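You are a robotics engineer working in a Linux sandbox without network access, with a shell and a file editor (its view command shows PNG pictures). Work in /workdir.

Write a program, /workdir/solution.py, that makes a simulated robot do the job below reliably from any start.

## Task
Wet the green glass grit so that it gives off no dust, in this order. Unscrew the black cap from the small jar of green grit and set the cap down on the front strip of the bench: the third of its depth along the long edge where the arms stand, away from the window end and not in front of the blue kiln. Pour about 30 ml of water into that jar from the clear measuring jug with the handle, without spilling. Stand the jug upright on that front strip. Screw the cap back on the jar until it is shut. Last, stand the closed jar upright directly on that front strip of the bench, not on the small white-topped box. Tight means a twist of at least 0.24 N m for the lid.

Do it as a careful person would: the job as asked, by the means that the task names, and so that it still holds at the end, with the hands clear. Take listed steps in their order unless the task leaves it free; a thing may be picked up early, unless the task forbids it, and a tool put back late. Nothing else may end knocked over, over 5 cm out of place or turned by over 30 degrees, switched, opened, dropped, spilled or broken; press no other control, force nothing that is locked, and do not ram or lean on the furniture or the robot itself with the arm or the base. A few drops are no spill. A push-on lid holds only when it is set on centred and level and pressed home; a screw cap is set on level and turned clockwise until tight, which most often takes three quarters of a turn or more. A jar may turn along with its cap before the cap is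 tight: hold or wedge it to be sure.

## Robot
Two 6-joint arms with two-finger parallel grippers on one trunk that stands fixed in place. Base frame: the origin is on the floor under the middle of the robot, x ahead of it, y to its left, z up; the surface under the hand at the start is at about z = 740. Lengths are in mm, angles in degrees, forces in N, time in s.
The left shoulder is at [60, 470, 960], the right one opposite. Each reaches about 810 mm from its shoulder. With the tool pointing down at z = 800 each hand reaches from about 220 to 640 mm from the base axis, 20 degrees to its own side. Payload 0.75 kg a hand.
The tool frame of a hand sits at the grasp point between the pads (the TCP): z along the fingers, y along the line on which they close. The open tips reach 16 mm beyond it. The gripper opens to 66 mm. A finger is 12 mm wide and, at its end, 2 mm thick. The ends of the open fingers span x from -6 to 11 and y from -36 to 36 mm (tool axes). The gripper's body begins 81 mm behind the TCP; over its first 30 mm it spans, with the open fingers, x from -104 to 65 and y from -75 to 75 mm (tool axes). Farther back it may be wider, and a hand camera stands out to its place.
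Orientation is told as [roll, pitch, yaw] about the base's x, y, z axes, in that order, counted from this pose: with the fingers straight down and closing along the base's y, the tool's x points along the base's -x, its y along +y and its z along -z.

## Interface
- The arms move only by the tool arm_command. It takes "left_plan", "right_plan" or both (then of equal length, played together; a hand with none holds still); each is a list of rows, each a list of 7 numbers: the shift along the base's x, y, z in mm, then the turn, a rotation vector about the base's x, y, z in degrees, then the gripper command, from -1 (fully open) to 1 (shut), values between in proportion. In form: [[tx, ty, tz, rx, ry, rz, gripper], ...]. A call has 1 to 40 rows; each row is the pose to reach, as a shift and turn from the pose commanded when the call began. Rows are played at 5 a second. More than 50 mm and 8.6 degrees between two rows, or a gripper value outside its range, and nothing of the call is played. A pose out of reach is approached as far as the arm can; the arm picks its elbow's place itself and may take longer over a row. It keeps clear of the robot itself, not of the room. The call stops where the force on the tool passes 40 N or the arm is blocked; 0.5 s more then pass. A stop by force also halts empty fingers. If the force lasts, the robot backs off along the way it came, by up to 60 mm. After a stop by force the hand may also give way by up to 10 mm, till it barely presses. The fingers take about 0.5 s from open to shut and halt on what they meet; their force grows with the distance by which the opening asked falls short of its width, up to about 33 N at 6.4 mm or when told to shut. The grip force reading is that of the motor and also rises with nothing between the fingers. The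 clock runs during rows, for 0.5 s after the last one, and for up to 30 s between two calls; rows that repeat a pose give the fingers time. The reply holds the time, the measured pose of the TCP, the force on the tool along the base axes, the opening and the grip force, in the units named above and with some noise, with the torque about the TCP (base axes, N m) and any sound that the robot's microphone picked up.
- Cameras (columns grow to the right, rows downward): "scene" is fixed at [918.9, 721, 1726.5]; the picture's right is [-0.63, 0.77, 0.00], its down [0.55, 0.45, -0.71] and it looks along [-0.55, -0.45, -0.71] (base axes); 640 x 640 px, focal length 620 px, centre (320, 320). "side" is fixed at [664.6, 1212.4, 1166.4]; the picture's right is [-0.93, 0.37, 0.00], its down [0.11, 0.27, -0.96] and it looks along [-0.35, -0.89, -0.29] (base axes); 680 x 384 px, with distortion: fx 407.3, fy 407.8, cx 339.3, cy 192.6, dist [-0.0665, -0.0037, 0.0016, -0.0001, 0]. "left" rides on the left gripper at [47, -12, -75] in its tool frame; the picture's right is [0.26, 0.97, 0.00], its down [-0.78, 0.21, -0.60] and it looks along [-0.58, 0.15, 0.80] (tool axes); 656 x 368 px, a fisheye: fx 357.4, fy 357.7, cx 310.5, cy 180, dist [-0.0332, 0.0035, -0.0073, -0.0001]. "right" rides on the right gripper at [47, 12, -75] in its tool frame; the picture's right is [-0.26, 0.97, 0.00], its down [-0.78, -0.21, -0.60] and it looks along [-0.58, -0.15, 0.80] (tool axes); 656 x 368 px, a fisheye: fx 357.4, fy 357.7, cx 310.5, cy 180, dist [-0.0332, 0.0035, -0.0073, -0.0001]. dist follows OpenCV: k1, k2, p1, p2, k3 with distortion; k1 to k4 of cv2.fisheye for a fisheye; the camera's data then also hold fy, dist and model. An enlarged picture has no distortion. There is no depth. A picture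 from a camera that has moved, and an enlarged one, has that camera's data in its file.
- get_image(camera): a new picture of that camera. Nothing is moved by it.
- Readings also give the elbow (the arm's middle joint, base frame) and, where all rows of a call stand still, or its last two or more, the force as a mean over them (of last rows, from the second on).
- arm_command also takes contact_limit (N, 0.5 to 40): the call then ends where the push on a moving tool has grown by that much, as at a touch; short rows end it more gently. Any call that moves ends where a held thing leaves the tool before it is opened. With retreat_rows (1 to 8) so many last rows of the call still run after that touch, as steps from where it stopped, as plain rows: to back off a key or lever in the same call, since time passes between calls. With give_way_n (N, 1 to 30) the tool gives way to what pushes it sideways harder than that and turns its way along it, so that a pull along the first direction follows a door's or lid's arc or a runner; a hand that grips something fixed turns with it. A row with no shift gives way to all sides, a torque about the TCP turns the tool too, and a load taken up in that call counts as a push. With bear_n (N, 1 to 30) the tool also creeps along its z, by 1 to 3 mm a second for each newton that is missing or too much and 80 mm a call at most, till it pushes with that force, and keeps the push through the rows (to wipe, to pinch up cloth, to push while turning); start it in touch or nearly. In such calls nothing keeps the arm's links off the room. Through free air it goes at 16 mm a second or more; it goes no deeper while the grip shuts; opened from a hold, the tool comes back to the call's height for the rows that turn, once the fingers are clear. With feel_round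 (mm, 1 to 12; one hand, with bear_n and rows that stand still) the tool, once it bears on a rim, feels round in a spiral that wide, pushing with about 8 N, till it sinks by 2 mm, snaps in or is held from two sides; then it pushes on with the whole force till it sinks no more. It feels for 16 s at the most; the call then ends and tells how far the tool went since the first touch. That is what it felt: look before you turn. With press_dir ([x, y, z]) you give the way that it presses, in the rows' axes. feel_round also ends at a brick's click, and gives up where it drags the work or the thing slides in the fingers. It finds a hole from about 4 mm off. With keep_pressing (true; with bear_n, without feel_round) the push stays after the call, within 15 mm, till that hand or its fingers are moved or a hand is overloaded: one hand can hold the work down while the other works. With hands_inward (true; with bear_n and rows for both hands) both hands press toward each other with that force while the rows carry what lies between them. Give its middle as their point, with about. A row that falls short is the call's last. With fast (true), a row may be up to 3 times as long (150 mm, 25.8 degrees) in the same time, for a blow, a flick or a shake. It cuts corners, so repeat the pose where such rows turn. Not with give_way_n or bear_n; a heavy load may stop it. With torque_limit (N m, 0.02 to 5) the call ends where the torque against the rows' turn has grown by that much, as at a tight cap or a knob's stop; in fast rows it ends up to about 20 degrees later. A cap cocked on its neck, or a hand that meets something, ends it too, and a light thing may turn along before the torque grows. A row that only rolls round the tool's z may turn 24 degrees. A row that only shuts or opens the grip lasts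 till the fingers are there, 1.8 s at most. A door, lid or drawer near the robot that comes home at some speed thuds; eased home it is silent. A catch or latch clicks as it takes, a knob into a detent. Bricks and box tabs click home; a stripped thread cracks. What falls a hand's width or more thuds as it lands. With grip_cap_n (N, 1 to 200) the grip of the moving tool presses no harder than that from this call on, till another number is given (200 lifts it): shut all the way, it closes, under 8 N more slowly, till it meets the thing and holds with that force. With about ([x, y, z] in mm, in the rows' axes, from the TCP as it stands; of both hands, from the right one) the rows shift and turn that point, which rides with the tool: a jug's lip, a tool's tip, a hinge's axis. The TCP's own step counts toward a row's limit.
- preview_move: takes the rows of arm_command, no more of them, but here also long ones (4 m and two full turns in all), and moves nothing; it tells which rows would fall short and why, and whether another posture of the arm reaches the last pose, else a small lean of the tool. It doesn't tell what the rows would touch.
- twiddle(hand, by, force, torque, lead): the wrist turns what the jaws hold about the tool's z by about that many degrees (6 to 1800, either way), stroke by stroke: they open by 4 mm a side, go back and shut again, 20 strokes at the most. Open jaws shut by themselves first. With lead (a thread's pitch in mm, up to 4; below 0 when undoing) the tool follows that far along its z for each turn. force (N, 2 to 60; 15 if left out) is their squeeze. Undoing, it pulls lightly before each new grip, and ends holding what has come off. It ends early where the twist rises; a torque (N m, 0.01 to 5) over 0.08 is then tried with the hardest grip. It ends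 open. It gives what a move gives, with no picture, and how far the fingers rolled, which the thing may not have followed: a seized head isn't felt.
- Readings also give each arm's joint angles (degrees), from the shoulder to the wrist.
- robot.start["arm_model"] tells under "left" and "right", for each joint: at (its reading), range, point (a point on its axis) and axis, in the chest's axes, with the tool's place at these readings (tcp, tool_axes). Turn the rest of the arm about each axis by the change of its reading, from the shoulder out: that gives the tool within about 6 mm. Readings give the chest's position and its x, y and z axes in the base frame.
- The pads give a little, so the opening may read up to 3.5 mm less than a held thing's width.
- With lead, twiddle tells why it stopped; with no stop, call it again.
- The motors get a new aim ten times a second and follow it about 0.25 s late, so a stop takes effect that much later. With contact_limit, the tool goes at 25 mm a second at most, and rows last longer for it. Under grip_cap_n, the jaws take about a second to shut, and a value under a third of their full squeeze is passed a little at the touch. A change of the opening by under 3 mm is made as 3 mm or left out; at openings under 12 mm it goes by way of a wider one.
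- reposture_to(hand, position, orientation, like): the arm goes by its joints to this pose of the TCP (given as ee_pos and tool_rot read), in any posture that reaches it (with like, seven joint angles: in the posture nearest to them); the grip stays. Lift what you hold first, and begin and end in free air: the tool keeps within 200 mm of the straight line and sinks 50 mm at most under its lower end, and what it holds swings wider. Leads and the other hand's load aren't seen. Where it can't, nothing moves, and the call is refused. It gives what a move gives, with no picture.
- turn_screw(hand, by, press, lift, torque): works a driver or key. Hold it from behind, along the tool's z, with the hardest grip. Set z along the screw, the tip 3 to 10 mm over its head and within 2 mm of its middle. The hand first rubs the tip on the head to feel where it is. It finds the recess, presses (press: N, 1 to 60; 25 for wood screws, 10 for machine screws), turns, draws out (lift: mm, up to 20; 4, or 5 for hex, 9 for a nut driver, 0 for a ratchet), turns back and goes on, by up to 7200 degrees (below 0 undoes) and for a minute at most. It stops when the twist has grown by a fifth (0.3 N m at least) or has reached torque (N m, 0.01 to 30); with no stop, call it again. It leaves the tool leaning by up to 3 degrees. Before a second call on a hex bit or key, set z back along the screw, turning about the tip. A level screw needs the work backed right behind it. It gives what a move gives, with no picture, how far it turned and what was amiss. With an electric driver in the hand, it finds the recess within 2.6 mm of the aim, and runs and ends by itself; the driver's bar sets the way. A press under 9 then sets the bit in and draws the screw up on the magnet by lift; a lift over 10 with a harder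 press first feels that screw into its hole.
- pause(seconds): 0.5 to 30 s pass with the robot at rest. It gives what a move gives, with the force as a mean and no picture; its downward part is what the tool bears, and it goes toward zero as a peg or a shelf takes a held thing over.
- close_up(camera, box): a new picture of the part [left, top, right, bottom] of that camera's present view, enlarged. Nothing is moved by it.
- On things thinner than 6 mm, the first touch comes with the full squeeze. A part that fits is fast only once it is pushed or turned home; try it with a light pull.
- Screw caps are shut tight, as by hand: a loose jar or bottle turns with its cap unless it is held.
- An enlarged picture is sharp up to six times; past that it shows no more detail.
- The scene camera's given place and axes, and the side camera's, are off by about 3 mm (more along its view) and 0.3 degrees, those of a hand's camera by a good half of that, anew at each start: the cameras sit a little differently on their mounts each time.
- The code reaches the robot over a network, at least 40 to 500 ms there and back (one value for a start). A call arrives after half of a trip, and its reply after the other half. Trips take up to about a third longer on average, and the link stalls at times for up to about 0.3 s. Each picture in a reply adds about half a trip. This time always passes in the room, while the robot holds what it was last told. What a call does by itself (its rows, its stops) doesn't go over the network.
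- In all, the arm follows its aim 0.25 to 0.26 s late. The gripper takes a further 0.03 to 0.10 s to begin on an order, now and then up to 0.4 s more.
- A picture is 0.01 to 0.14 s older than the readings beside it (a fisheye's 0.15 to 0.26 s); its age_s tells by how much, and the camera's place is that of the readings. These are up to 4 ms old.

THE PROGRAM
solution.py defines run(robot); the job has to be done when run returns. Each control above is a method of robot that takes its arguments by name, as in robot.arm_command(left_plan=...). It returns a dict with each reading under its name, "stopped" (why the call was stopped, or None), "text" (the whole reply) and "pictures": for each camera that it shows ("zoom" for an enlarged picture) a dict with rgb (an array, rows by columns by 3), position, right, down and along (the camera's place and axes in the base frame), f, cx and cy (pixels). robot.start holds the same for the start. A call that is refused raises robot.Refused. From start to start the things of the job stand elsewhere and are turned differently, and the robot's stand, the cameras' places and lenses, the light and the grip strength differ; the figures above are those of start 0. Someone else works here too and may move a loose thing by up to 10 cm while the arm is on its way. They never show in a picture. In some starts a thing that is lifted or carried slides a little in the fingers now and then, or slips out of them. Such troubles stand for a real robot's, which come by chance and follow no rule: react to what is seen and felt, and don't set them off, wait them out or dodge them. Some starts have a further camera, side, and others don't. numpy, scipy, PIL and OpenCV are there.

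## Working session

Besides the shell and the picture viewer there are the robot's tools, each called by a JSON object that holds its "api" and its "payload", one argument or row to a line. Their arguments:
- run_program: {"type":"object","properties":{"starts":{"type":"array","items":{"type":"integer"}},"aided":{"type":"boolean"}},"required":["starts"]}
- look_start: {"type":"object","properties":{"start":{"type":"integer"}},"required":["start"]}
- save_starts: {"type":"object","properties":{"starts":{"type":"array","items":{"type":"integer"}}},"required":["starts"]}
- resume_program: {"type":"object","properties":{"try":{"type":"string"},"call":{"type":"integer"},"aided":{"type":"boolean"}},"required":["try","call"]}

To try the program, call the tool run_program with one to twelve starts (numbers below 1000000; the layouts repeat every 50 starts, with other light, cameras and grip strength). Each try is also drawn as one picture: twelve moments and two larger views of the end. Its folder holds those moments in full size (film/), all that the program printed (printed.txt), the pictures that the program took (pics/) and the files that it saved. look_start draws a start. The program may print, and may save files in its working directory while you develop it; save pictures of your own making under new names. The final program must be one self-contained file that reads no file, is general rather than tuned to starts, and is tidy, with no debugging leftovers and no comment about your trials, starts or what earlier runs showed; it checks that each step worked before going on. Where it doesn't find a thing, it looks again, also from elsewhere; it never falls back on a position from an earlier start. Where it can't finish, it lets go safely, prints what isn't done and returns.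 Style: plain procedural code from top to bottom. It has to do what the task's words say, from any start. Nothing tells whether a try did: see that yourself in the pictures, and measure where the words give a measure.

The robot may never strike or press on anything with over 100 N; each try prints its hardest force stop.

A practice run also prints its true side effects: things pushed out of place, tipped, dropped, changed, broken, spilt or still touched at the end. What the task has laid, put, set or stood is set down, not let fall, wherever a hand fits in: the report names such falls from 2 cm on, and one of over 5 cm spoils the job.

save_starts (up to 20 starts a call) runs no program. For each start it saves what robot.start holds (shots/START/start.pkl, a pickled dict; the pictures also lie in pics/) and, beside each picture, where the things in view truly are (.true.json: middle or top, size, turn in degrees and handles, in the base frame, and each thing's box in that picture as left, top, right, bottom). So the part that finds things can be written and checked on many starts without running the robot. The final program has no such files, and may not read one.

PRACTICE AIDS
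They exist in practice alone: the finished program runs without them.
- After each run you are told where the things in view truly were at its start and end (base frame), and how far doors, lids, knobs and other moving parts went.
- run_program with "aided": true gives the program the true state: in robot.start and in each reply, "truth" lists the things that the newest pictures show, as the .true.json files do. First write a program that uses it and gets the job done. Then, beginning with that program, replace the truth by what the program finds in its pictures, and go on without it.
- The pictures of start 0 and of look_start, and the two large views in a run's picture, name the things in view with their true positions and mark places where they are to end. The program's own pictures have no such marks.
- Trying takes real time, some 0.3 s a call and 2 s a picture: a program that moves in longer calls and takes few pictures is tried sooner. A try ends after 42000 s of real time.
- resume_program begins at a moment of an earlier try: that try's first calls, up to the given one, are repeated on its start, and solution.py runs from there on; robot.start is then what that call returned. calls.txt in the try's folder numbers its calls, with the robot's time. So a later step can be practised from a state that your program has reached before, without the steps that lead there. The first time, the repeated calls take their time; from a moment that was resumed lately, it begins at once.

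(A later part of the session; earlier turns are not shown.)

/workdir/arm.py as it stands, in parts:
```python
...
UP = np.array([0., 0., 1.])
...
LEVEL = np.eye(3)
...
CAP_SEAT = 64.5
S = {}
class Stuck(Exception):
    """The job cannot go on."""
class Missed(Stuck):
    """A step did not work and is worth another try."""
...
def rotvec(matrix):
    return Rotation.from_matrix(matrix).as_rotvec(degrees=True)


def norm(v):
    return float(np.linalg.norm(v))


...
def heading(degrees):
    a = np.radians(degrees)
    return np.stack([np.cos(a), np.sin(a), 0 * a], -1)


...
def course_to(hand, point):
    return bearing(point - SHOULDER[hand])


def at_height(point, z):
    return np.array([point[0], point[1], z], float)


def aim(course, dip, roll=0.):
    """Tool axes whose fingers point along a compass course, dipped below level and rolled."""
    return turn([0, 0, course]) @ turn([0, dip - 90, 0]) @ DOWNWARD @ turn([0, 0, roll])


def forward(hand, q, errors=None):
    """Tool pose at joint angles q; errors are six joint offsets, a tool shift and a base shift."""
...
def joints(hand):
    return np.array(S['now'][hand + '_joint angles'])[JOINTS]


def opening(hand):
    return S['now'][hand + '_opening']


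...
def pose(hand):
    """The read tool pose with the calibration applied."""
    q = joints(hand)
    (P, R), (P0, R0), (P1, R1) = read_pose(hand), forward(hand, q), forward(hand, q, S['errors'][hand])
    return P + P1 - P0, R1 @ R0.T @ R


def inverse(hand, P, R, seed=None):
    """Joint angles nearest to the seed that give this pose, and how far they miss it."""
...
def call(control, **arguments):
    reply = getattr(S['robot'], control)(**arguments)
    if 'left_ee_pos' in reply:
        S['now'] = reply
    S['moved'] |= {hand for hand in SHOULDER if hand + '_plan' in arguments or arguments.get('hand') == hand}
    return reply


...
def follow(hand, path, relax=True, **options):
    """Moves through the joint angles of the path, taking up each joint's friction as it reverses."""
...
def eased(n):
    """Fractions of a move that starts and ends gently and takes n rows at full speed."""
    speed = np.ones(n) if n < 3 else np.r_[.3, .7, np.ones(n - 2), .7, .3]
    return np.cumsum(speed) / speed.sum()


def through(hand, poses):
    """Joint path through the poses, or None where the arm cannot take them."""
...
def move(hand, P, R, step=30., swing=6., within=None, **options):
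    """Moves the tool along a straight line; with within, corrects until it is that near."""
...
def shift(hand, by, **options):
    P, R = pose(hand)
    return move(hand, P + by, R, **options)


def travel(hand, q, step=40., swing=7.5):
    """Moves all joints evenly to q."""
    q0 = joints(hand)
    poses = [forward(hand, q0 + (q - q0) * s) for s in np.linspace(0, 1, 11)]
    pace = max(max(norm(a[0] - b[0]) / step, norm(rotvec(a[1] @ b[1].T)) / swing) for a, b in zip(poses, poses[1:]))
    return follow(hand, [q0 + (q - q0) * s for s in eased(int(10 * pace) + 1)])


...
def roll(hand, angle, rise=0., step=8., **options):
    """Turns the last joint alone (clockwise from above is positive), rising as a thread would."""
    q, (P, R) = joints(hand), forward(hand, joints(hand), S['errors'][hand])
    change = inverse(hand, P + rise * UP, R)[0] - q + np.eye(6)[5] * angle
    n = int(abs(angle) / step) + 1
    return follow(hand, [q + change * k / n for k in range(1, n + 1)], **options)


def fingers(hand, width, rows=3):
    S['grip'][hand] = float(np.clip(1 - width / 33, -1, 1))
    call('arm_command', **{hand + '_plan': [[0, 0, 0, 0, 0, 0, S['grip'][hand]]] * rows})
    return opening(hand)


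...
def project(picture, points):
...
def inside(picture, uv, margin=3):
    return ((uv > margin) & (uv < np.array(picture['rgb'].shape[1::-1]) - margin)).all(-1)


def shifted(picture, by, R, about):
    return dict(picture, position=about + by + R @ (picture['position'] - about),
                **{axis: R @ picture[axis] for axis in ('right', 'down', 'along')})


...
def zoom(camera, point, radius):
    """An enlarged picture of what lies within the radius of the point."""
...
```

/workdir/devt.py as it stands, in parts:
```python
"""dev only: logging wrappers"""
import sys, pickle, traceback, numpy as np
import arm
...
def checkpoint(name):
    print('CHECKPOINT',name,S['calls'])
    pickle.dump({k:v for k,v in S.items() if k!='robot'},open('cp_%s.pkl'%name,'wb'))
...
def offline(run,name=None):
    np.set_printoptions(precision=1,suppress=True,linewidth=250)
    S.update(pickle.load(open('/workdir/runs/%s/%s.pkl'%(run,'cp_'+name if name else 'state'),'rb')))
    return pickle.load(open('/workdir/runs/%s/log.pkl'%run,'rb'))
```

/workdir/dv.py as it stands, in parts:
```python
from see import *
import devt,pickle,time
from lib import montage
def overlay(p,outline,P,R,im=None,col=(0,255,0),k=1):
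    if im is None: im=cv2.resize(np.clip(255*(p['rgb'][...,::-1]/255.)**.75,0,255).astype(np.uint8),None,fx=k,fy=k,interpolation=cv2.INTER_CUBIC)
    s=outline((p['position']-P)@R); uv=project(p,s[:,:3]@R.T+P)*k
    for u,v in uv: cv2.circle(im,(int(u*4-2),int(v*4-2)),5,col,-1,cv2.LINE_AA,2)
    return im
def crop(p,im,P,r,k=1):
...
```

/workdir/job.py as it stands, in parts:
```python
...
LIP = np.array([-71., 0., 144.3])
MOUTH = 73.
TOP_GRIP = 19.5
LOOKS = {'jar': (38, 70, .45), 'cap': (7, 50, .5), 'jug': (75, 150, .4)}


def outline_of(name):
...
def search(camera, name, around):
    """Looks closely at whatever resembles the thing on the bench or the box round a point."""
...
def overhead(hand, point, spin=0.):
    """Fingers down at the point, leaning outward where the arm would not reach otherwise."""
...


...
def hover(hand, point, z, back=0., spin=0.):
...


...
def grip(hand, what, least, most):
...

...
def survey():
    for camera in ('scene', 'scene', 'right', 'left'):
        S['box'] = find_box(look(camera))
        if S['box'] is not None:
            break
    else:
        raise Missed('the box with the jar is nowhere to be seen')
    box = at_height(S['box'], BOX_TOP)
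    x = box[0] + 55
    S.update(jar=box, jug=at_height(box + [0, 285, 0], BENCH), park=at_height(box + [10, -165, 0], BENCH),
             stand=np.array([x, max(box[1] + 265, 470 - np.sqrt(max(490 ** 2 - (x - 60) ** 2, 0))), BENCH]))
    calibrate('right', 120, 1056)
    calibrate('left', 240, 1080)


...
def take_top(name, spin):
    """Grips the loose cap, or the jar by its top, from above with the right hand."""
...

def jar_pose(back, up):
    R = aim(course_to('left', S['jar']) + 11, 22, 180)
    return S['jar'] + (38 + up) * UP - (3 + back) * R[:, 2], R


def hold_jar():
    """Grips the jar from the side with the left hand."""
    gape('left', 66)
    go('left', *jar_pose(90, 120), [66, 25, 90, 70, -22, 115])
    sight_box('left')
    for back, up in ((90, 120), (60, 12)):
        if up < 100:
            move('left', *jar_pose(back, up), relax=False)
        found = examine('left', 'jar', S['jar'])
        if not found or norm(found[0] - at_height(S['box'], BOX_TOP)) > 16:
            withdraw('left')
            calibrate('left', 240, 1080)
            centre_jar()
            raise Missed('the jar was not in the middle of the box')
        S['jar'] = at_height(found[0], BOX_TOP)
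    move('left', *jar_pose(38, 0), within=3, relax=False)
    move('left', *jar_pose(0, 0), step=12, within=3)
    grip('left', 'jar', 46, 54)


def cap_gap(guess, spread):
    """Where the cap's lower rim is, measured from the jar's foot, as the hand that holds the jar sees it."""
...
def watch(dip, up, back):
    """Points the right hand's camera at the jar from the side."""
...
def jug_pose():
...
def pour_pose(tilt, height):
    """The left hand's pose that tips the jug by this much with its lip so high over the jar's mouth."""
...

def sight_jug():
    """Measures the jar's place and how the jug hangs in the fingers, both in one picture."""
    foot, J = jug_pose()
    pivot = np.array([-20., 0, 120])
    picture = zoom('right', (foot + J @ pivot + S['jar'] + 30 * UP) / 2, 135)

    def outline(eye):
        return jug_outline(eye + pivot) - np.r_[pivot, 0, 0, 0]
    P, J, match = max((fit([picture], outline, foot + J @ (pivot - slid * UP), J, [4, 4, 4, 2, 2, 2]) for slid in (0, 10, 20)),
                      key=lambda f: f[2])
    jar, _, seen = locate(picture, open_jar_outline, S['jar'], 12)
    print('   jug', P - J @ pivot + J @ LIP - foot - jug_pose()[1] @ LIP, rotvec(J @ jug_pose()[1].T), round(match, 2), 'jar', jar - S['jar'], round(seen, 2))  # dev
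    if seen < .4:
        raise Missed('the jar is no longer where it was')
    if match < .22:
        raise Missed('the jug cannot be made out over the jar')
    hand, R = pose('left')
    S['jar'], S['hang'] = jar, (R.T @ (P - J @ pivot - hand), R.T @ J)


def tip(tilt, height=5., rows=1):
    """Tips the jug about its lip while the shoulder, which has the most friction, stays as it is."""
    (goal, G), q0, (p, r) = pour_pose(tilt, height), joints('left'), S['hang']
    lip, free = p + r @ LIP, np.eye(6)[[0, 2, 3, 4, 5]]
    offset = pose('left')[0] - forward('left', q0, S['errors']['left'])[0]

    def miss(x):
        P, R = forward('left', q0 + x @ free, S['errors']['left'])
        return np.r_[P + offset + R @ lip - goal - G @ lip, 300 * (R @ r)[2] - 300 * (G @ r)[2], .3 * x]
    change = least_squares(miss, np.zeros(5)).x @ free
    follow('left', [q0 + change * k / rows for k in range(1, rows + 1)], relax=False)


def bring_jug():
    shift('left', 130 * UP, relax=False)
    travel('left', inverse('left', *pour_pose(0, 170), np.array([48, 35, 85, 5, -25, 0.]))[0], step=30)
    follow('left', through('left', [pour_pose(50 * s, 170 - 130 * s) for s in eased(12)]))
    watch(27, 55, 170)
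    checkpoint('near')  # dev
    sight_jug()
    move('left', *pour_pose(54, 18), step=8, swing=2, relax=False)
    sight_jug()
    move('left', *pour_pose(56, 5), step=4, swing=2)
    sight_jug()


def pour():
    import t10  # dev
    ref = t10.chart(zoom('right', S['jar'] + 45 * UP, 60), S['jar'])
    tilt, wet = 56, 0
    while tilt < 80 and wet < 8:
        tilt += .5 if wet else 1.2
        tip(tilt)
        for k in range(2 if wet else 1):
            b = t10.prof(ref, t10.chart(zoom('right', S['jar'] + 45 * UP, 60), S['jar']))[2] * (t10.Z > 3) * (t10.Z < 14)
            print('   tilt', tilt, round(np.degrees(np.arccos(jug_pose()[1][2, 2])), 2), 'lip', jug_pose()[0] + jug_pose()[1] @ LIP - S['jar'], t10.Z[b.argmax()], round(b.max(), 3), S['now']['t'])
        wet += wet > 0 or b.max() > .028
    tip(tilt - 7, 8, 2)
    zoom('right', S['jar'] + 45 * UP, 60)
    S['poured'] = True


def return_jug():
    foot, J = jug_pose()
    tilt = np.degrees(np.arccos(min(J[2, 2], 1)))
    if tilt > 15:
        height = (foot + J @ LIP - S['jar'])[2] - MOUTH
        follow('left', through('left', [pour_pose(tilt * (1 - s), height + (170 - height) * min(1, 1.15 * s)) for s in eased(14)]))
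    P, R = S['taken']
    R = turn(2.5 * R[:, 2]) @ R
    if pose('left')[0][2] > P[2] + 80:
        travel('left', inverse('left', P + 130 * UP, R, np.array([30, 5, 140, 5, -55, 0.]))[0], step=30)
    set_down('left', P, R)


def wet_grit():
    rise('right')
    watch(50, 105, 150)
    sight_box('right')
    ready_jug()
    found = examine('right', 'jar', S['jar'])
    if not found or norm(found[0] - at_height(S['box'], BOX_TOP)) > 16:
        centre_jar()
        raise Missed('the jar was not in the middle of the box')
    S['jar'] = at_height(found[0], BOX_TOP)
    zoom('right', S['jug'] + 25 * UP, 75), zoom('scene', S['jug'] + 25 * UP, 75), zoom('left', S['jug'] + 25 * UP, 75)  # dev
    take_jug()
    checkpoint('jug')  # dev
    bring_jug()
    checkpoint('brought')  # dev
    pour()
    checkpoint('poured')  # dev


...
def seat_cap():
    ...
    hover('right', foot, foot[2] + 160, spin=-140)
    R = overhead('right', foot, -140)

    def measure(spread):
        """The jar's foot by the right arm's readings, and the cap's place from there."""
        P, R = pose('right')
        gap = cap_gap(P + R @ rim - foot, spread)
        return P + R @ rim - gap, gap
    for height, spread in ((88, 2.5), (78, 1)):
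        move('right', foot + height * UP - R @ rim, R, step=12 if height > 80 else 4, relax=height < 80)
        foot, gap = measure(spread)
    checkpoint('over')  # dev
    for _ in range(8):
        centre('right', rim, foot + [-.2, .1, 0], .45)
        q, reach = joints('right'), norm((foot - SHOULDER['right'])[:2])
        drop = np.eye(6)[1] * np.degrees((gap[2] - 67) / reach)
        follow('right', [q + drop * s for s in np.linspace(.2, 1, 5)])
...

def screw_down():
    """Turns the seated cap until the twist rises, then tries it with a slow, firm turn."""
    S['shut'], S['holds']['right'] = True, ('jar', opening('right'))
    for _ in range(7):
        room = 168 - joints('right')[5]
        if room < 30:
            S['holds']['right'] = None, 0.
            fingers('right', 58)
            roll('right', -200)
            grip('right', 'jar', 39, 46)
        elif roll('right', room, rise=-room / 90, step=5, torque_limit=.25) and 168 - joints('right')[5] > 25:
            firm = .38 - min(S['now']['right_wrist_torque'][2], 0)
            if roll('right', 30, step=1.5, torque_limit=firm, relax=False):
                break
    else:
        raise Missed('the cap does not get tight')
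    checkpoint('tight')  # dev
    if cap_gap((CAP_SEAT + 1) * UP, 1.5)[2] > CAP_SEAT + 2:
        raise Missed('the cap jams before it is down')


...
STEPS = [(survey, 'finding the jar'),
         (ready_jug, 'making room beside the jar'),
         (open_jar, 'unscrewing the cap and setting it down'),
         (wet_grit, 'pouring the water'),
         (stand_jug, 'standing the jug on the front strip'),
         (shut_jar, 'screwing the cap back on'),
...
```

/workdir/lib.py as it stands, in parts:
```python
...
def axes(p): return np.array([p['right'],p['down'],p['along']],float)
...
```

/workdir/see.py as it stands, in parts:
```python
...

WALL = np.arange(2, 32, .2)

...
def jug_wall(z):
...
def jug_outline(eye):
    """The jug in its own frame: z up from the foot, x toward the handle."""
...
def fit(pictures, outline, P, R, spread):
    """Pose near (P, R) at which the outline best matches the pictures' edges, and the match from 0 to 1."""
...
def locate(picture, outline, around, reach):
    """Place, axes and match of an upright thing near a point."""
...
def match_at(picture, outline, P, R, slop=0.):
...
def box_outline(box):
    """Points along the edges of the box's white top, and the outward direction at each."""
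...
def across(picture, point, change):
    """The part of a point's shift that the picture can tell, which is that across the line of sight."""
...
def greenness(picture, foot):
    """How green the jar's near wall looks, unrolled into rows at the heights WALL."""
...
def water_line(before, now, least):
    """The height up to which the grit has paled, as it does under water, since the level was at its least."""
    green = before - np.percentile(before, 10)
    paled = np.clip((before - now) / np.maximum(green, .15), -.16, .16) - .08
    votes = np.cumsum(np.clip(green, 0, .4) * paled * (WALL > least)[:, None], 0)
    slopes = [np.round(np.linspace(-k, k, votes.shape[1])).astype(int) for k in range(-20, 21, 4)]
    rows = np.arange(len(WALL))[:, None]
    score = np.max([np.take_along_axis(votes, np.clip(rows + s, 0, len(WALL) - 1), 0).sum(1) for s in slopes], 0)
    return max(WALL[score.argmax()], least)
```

View /workdir/view/a.png

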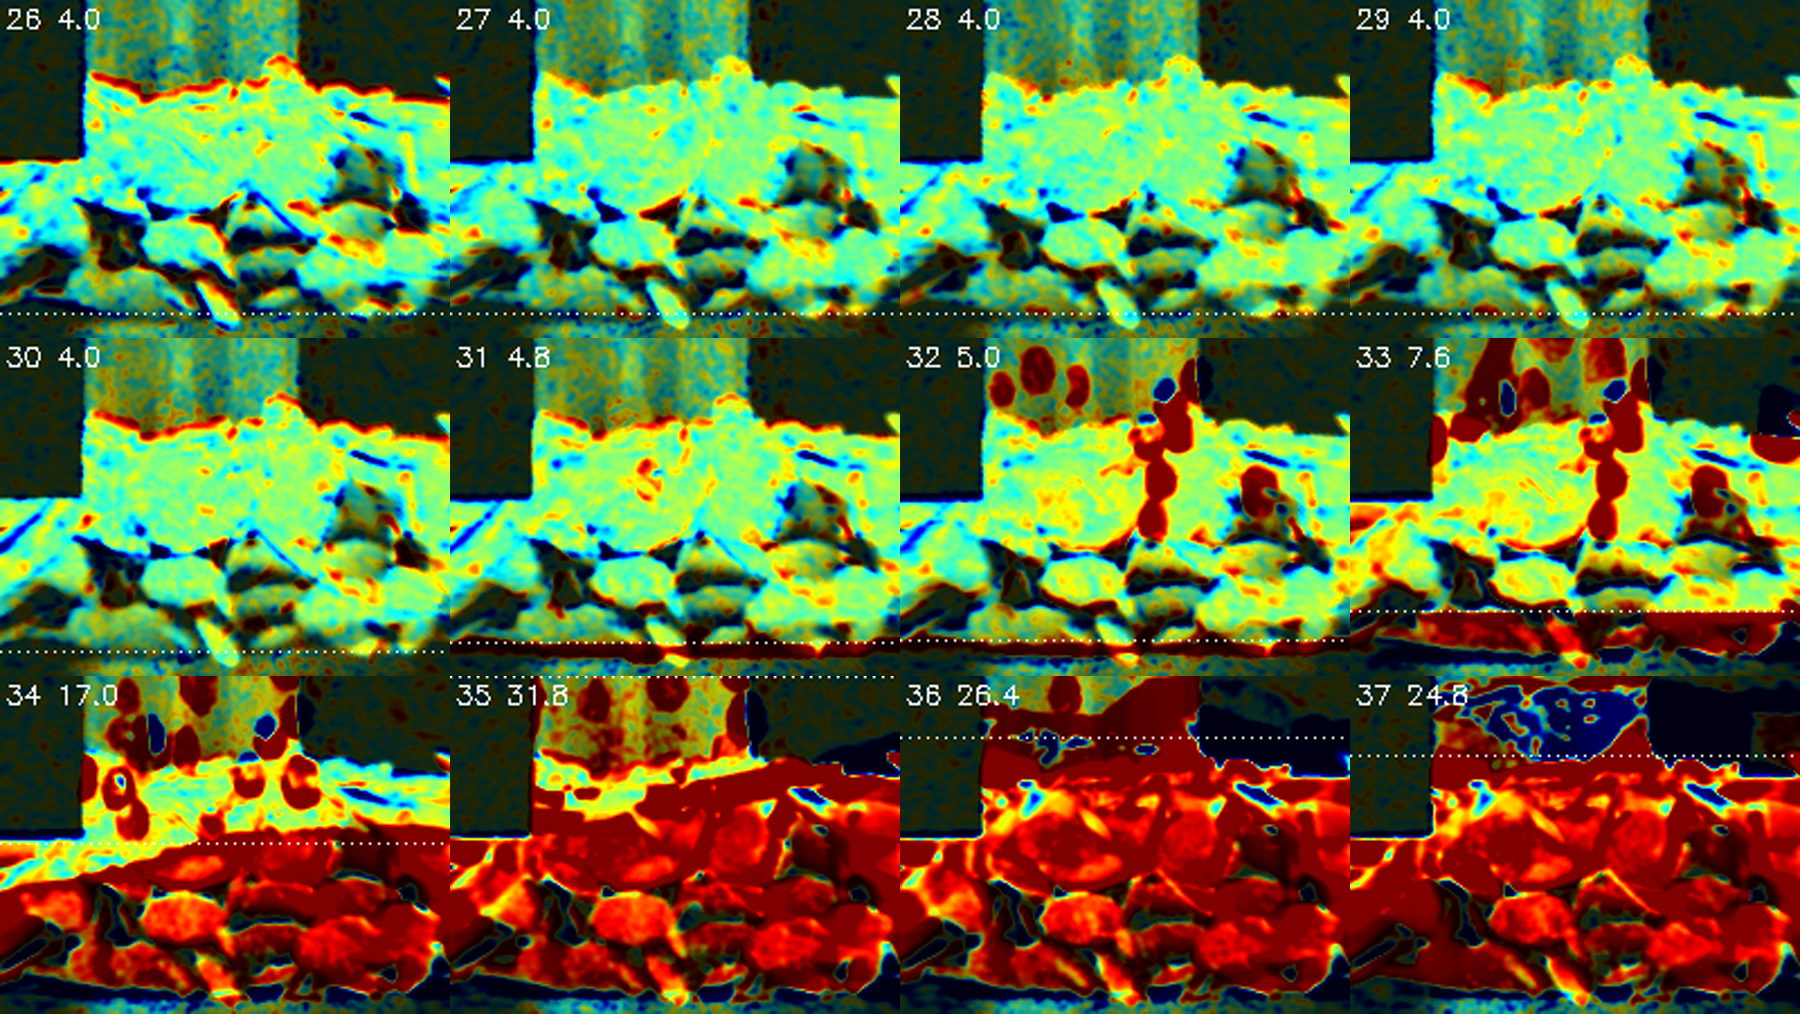

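```bash
cd /workdir && python3 - <<'E'
import re
s=open('see.py').read()
s=s.replace("paled = np.clip((before - now) / np.maximum(green, .15), -.16, .16) - .08","paled = np.clip((before - now) / np.maximum(green, .15), -.02, .22) - .11")
s=s.replace("WALL = np.arange(2, 32, .2)","WALL = np.arange(2, 28, .2)")
open('see.py','w').write(s)
s=open('job.py').read()
def rep(name,new):
    global s
    m=re.search(r'^def %s\(.*?(?=^def |^STEPS)'%name,s,re.S|re.M); assert m,name
    s=s[:m.start()]+new.strip('\n')+'\n\n\n'+s[m.end():]
s=s.replace("TOP_GRIP = 19.5\n","TOP_GRIP = 19.5\nJAR_FLOOR = 4.\nFILL = JAR_FLOOR + 30 / 1.81\n")
rep('jar_pose','''
def jar_pose(back, up):
    R = aim(course_to('left', S['jar']) + 11, 18, 180)
    return S['jar'] + (36 + up) * UP - (7 + back) * R[:, 2], R
''')
rep('sight_jug','''
def frame_jar():
    """A picture of the jar and the jug over it, shifted so that the jar shows where it is known to stand."""
    foot, J = jug_pose()
    picture = zoom('right', (foot + J @ PIVOT + S['jar'] + 30 * UP) / 2, 135)
    jar, _, match = locate(picture, open_jar_outline, S['jar'], 12)
    print('   frame', jar - S['jar'], across(picture, jar, jar - S['jar']), round(match, 2))  # dev
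    if match < .4:
        raise Missed('the jar is no longer where it was')
    return shifted(picture, across(picture, jar, S['jar'] - jar), LEVEL, jar)


def sight_jug(pictures):
    """Measures how the jug hangs in the fingers; a single picture only corrects what it can tell."""
    (foot, J), (hand, R) = jug_pose(), pose('left')
    lip = foot + J @ LIP

    def outline(eye):
        return jug_outline(eye + PIVOT) - np.r_[PIVOT, 0, 0, 0]
    slides = [down * J[:, 2] + deeper * R[:, 2] for down in (0, 12) for deeper in (0, 12)][:len(pictures) ** 2]
    P, K, match = max((fit(pictures, outline, foot + J @ PIVOT - slide, J, [4, 4, 4, 2, 2, 2]) for slide in slides),
                      key=lambda f: f[2])
    change = P + K @ (LIP - PIVOT) - lip
    print('   jug', change, rotvec(K @ J.T), round(match, 2), [round(match_at(p, outline, P, K), 2) for p in pictures])  # dev
    if match < .22:
        raise Missed('the jug cannot be made out over the jar')
    if len(pictures) == 1:
        change, K = across(pictures[0], lip, change), J
    S['hang'] = R.T @ (lip + change - K @ LIP - hand), R.T @ K
''')
s=s.replace("MOUTH = 73.\n","PIVOT = np.array([-20., 0., 120.])\nMOUTH = 73.\n")
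s=s.replace("def tip(tilt, height=5., rows=1):","def tip(tilt, rows=1):").replace("pour_pose(tilt, height), joints('left'), S['hang']","pour_pose(tilt, 7), joints('left'), S['hang']")
rep('bring_jug','''
def bring_jug():
    """Brings the jug's lip over the jar's mouth, sighting it from above and from the side."""
    hover('right', S['jar'], 1056, 120)
    shift('left', 130 * UP, relax=False)
    travel('left', inverse('left', *pour_pose(0, 170), np.array([48, 35, 85, 5, -25, 0.]))[0], step=30)
    follow('left', through('left', [pour_pose(50 * s, 170 - 130 * s) for s in eased(12)]))
    checkpoint('near')  # dev
    above = frame_jar()
    watch(27, 55, 170)
    sight_jug([above, frame_jar()])
    move('left', *pour_pose(56, 9), step=5, swing=2)
    sight_jug([frame_jar()])
''')
rep('pour','''
def pour():
    """Tips the jug little by little and watches the water rise in the jar until it holds 30 ml."""
    picture, width, least = zoom('right', S['jar'] + 35 * UP, 60), opening('left'), S['level']
    foot = fit([picture], open_jar_outline, S['jar'], LEVEL, [1.5, 1.5, 1.5, 0, 0, 0])[0]
    foot = S['jar'] + across(picture, foot, foot - S['jar'])
    before = greenness(picture, foot)

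    def gauge():
        now = greenness(zoom('right', S['jar'] + 35 * UP, 60), foot)
        if np.corrcoef(before.ravel(), now.ravel())[0, 1] < .6:
            raise Missed('the jar is no longer where it was')
        S['level'] = water_line(before, now, least)
        print('   tilt', round(tilt, 1), round(np.degrees(np.arccos(jug_pose()[1][2, 2])), 2), 'lip', jug_pose()[0] + jug_pose()[1] @ LIP - S['jar'], 'level', round(S['level'], 1), 't', S['now']['t'])  # dev
        if abs(opening('left') - width) > 1:
            raise Missed('the jug has shifted in the fingers')
    tilt, steepest = 56., 86.
    for _ in range(4):
        rate = 0.
        while S['level'] + 1.2 * rate < FILL - .5 and tilt < steepest:
            level, then, wet = S['level'], S['now']['t'], S['level'] > least + .5
            if rate < 1.2:
                tilt += .5 if wet else 1.2
                tip(tilt)
            else:
                call('pause', seconds=.5)
            gauge()
            rate = max(S['level'] - level, 0) / (S['now']['t'] - then)
            if S['level'] > least + 2:
                steepest = min(steepest, tilt + 4)
        tip(tilt - 4)
        call('pause', seconds=1.5)
        gauge()
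        if S['level'] > FILL - 1.5:
            return
        tilt -= 1.5
    raise Stuck('the water in the jar does not rise to 30 ml')
''')
rep('screw_down','''
def wrench():
    """Tries the cap with a slow, firm turn; true if it resists."""
    return bool(roll('right', 20, step=1.5, torque_limit=.38 - min(S['now']['right_wrist_torque'][2], 0), relax=False))


def screw_down():
    """Turns the seated cap until it resists, and does so again when gripped afresh."""
    S['shut'], S['holds']['right'] = True, ('jar', opening('right'))
    for _ in range(4):
        room = 145 - joints('right')[5]
        roll('right', room, rise=-room / 90, step=5, torque_limit=.25)
        resisted = wrench()
        checkpoint('stroke')  # dev
        S['holds']['right'] = None, 0.
        fingers('right', 53)
        roll('right', -140 - joints('right')[5])
        grip('right', 'jar', 39, 46)
        if resisted and wrench():
            break
    else:
        raise Missed('the cap does not get tight')
    checkpoint('tight')  # dev
    if cap_gap(S['seat'] + .8 * UP, 1)[2] > S['seat'][2] + 1.2:
        raise Missed('the cap jams before it is down')
''')
s=s.replace("""    hold_jar()
    take_top('jar', 160)""","""    hold_jar()
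    if 'seat' not in S:
        S['seat'] = cap_gap(CAP_SEAT * UP, 1) * UP
    take_top('jar', 160)""")
s=s.replace("for height, spread in ((88, 2.5), (78, 1)):","for height, spread in ((94, 2.5), (78, 1)):")
s=s.replace("    S.update(jar=box, jug=","    S.update(level=JAR_FLOOR, jar=box, jug=")
open('job.py','w').write(s)
E
python3 t14.py; python3 -c "import job"; grep -n "S\['poured'\]" job.py
```

```text
[-0.05132777  0.02721848  0.18667142  0.32784724  0.642068    0.96165929
  1.15263903]
26 4 0.99
27 4 1.0
28 4 1.0
29 4 1.0
30 4 1.0
31 4.8 0.99
32 4.8 0.97
33 7.6 0.93
34 17.0 0.92
35 27.4 0.89
36 27.8 0.88
37 25.6 0.89
```

```bash
cd /workdir && cat > t15.py <<'E'
from dv import *
import job, itertools
devt.offline('025_start1','near')
def body(P,R):
    pts=[[x,y,16] for x in(-6,11) for y in(-36,36)]+[[x,y,-35] for x in(-12,18) for y in(-56,56)]+[[x,y,z] for x in(-104,-50,0,65) for y in ((-25,0,25) if x in(-104,65) else (-75,0,75)) for z in(-81,-111)]
    return P+np.array(pts,float)@R.T
for h in S['errors']: S['errors'][h]=np.zeros(12)
for x,y in itertools.product((330,380,430),(-100,-150,-200)):
    S['jar']=jar=np.array([x,y,806.])
    place=at_height(jar,1056)-120*heading(course_to('right',jar))
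    qa,ma=inverse('right',place,job.overhead('right',place),np.array([40,10,90,0,70,0.]))
    qb,mb=inverse('right',jar+55*UP-170*heading(115),aim(115,27),np.array([10,25,100,45,70,-125.]))
    qc,mc=inverse('right',jar+105*UP-150*heading(115),aim(115,50),np.array([10,25,100,45,70,-125.]))
    o=[]
    for a,b in((qa,qb),(qc,qa)):
        pts=np.concatenate([body(*forward('right',a+(b-a)*s)) for s in np.linspace(0,1,40)])
        d=np.linalg.norm((pts-jar)[:,:2],axis=1)
        o+=[round(d[pts[:,2]<1060].min()),round(pts[:,2].min())]
    q,m=inverse('left',*job.jar_pose(0,0),np.array([66,45,80,50,-20,130.]))
    print(x,y,qb.round(),round(mb,1),'clear',o,'| left',q.round(),round(m,1))
E
python3 t15.py
```

```text
330 -100 [   7.   34.  103.   59.   81. -140.] 0.0 clear [13, 840, 62, 892] | left [ 70.  43.  97.  27. -35. 162.] 0.0
330 -150 [   1.   34.  104.   55.   85. -142.] 0.0 clear [18, 840, 66, 892] | left [ 71.  49.  84.  32. -28. 156.] 0.0
330 -200 [  -6.   34.  104.   50.   88. -145.] 0.0 clear [28, 840, 70, 892] | left [ 72.  57.  68.  43. -21. 144.] 0.0
380 -100 [   7.   41.   89.   58.   85. -134.] 0.0 clear [17, 840, 66, 892] | left [ 65.  46.  91.  29. -32. 159.] 0.0
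380 -150 [   1.   41.   90.   54.   89. -137.] 0.0 clear [21, 840, 66, 892] | left [ 67.  52.  77.  36. -25. 151.] 0.0
380 -200 [  -6.   41.   90.   50.   93. -139.] 0.0 clear [32, 840, 71, 892] | left [ 68.  61.  59.  52. -18. 134.] 0.0
430 -100 [   6.   49.   73.   57.   90. -127.] 0.0 clear [17, 840, 67, 892] | left [ 61.  50.  83.  33. -28. 155.] 0.0
430 -150 [   0.   49.   74.   54.   94. -130.] 0.0 clear [27, 840, 71, 892] | left [ 63.  57.  68.  43. -21. 144.] 0.0
430 -200 [  -5.   49.   73.   51.   98. -132.] 0.0 clear [39, 840, 75, 892] | left [ 65.  66.  47.  71. -15. 114.] 0.0
```

```bash
cd /workdir && cat > t15.py <<'E'
from dv import *
import job, itertools
devt.offline('025_start1','near')
def body(P,R):
    pts=[[x,y,16] for x in(-6,11) for y in(-36,36)]+[[x,y,-35] for x in(-12,18) for y in(-56,56)]+[[x,y,z] for x in(-104,-50,0,65) for y in ((-25,0,25) if x in(-104,65) else (-75,0,75)) for z in(-81,-111)]
    return P+np.array(pts,float)@R.T
for h in S['errors']: S['errors'][h]=np.zeros(12)
for x,y in itertools.product((330,380,430),(-100,-150,-200)):
    S['jar']=jar=np.array([x,y,806.])
    qb,mb=inverse('right',jar+55*UP-170*heading(115),aim(115,27),np.array([10,25,100,45,70,-125.]))
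    qc,mc=inverse('right',jar+185*UP-165*heading(115),aim(115,66),np.array([10,25,100,45,70,-125.]))
    park=at_height(jar+[10,-165,0],940)
    qa,ma=inverse('right',park,job.overhead('right',park,-158),np.array([20,10,90,0,70,-158.]))
    jug=[]
    for s in np.linspace(0,1,8):
        P,R=job.pour_pose(50*s,170-130*s); p,r=S['hang']; F,J=P+R@p,R@r
        jug.append(np.array([F+J@(jug_wall(z)*heading(a)+z*UP) for z in(0,50,100,144) for a in range(0,360,15)]))
    def gap(A,B): return round(np.linalg.norm(A[:,None]-B[None],axis=2).min())
    pts=np.concatenate([body(*forward('right',qc+(qb-qc)*s)) for s in np.linspace(0,1,30)])
    p2=np.concatenate([body(*forward('right',qa+(qc-qa)*s)) for s in np.linspace(0,1,30)])
    axis=jar+np.arange(0,80,10.)[:,None]*UP
    P,R=forward('right',qc); place,axes=S['mount']['right']
    view=dict(S['view']['right'],position=P+R@place,**dict(zip(('right','down','along'),axes@R.T)))
    S['box']=np.array([x,y,0.]); uv=project(view,box_outline(S['box'])[0])
    print(x,y,qc.round(),round(mc,1),'jug-hold',gap(body(P,R),np.concatenate(jug)),'path',gap(pts,jug[-1]),gap(pts,axis),gap(p2,axis),'box in view',inside(view,uv).reshape(4,-1).sum(1),'jug',inside(view,project(view,jug[-1])).mean().round(2),view['position']-jar)
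E
python3 t15.py
```

```text
330 -100 [ 21.  10.  94.  24.  79. -99.] 0.0 jug-hold 97 path 109 149 137 box in view [24 24 24 22] jug 1.0 [  90.4 -222.6  236.4]
330 -150 [  15.    7.   98.   24.   81. -106.] 0.0 jug-hold 95 path 108 151 137 box in view [24 24 24 22] jug 1.0 [  90.4 -222.6  236.4]
330 -200 [   7.    5.  100.   23.   83. -112.] 0.0 jug-hold 94 path 107 153 137 box in view [24 24 24 22] jug 1.0 [  90.4 -222.6  236.4]
380 -100 [ 19.  19.  81.  24.  83. -99.] 0.0 jug-hold 100 path 113 149 137 box in view [24 24 24 22] jug 1.0 [  90.4 -222.6  236.4]
380 -150 [  13.   16.   85.   23.   85. -106.] 0.0 jug-hold 98 path 112 151 137 box in view [24 24 24 22] jug 1.0 [  90.4 -222.6  236.4]
380 -200 [   6.   15.   87.   23.   87. -112.] 0.0 jug-hold 97 path 111 153 137 box in view [24 24 24 22] jug 1.0 [  90.4 -222.6  236.4]
430 -100 [ 17.  29.  65.  24.  90. -99.] 0.0 jug-hold 103 path 117 150 137 box in view [24 24 24 22] jug 1.0 [  90.4 -222.6  236.4]
430 -150 [  12.   26.   70.   23.   90. -105.] 0.0 jug-hold 101 path 115 151 137 box in view [24 24 24 22] jug 1.0 [  90.4 -222.6  236.4]
430 -200 [   6.   24.   72.   23.   92. -110.] 0.0 jug-hold 99 path 114 153 137 box in view [24 24 24 22] jug 1.0 [  90.4 -222.6  236.4]
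```

```bash
cd /workdir && python3 - <<'E'
s=open('job.py').read()
s=s.replace("    hover('right', S['jar'], 1056, 120)\n    shift('left', 130","    shift('left', 130")
s=s.replace("watch(50, 105, 150)","watch(66, 185, 165)")
open('job.py','w').write(s)
s=open('devt.py').read()
s=s.replace("print('CHECKPOINT',name,S['calls'])","print('CHECKPOINT',name,S['calls'],'real',round(time.time()-T0)); sys.stdout.flush()").replace("import sys, pickle,","import sys, time, pickle,").replace("LOG=[]","LOG=[]; T0=time.time()")
open('devt.py','w').write(s)
E
grep -n "watch(" job.py
```

```text
289:def watch(dip, up, back):
378:    watch(27, 55, 170)
437:    watch(66, 185, 165)
457:    watch(66, 185, 165)
```

{"api": "run_program", "payload": {
  "starts": [2,4],
  "aided": true
}}

```text
start 2: the program ran to its end; ended at 318 s after 246 calls; force stops 0; side effects: frit jar green tipped; spilled 3 ml or g; something was spilt; picture: runs/026_start2/film.png
truly, at the start (base frame, mm): green frit jar middle [380.0, -150.0, 842.0], turned -90.0 degrees; lid middle [380.0, -150.0, 876.0], turned -90.0 degrees; bench front strip top [400.0, 150.0, 740.0], turned -90.0 degrees; measuring jug middle [416.0, 160.0, 812.0], turned 103.0 degrees; dark lens box middle [380.0, -150.0, 773.0], turned -90.0 degrees; ultraviolet lamp slider middle [555.0, -29.0, 769.0], slid to -0.0 (shut 0.0, open 8.0); lid middle [635.0, -145.0, 810.0], turned -90.0 degrees; ultraviolet hand lamp middle [555.0, -27.0, 754.0], turned -90.0 degrees; quench jar middle [625.0, -230.0, 790.0], turned -90.0 degrees; lid middle [650.0, -80.0, 810.0], turned -90.0 degrees
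truly, at the end (base frame, mm): green frit jar middle [382.0, -161.0, 832.0], turned -148.0 degrees; lid middle [400.0, -190.0, 832.0], turned -147.0 degrees; bench front strip top [400.0, 150.0, 740.0], turned -90.0 degrees; measuring jug middle [424.0, 167.0, 812.0], turned 64.0 degrees; dark lens box middle [380.0, -149.0, 773.0], turned -90.0 degrees; lid middle [635.0, -145.0, 810.0], turned -90.0 degrees; ultraviolet lamp slider middle [555.0, -29.0, 769.0], slid to -0.0 (shut 0.0, open 8.0); quench jar middle [625.0, -230.0, 790.0], turned -90.0 degrees; ultraviolet hand lamp middle [555.0, -27.0, 754.0], turned -90.0 degrees; cobalt rod end middle [576.0, -335.0, 747.0], turned -100.0 degrees; lid middle [650.0, -80.0, 810.0], turned -90.0 degrees; scrap glass tin middle [600.0, -335.0, 770.0], turned -90.0 degrees; coral frit jar middle [635.0, -145.0, 776.0], turned -90.0 degrees; sea green rod end middle [592.0, -335.0, 747.0], turned -92.0 degrees; coral rod end middle [608.0, -335.0, 747.0], turned -84.0 degrees; lighter button middle [555.0, 237.0, 761.0], slid to -0.0 (shut 0.0, open 6.0)
truly, parts that move: ultraviolet lamp slider slides from 0 (shut) to 8 (open) mm: -0 at the start, -0 to -0 on the way, -0 at the end; lighter button slides from 0 (shut) to 6 (open) mm: -0 at the start, -0 to -0 on the way, -0 at the end; tweezer arm turns from 0 (shut) to 5 (open) degrees: -0 at the start, -0 to -0 on the way, -0 at the end; kiln door turns from 0 (shut) to 92 (open) degrees: 0 at the start, 0 to 0 on the way, 0 at the end

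start 4: the program ran to its end; ended at 358 s after 264 calls; force stops 1, the hardest at 40 N; side effects: something was spilt; picture: runs/026_start4/film.png
truly, at the start (base frame, mm): green frit jar middle [430.0, -200.0, 842.0], turned -90.0 degrees; lid middle [430.0, -200.0, 876.0], turned -90.0 degrees; bench front strip top [450.0, 100.0, 740.0], turned -90.0 degrees; measuring jug middle [463.0, -17.0, 812.0], turned 9.0 degrees; dark lens box middle [430.0, -200.0, 773.0], turned -90.0 degrees
truly, at the end (base frame, mm): green frit jar middle [439.0, -192.0, 842.0], turned -75.0 degrees; lid middle [398.0, -122.0, 812.0], turned -153.0 degrees; bench front strip top [450.0, 100.0, 740.0], turned -90.0 degrees; measuring jug middle [475.0, 227.0, 812.0], turned 75.0 degrees; dark lens box middle [430.0, -200.0, 773.0], turned -90.0 degrees; ultraviolet lamp slider middle [605.0, -79.0, 769.0], slid to -0.0 (shut 0.0, open 8.0); ultraviolet hand lamp middle [605.0, -77.0, 754.0], turned -90.0 degrees
truly, parts that move: ultraviolet lamp slider slides from 0 (shut) to 8 (open) mm: -0 at the start, -0 to -0 on the way, -0 at the end; lighter button slides from 0 (shut) to 6 (open) mm: -0 at the start, -0 to -0 on the way, -0 at the end; tweezer arm turns from 0 (shut) to 5 (open) degrees: -0 at the start, -0 to -0 on the way, -0 at the end; kiln door turns from 0 (shut) to 92 (open) degrees: 0 at the start, 0 to 0 on the way, 0 at the end; kiln rod flap turns from 0 (shut) to 120 (open) degrees: -0 at the start, -0 to -0 on the way, -0 at the end; top drawer slides from 0 (shut) to 290 (open) mm: 0 at the start, 0 to 0 on the way, 0 at the end
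```

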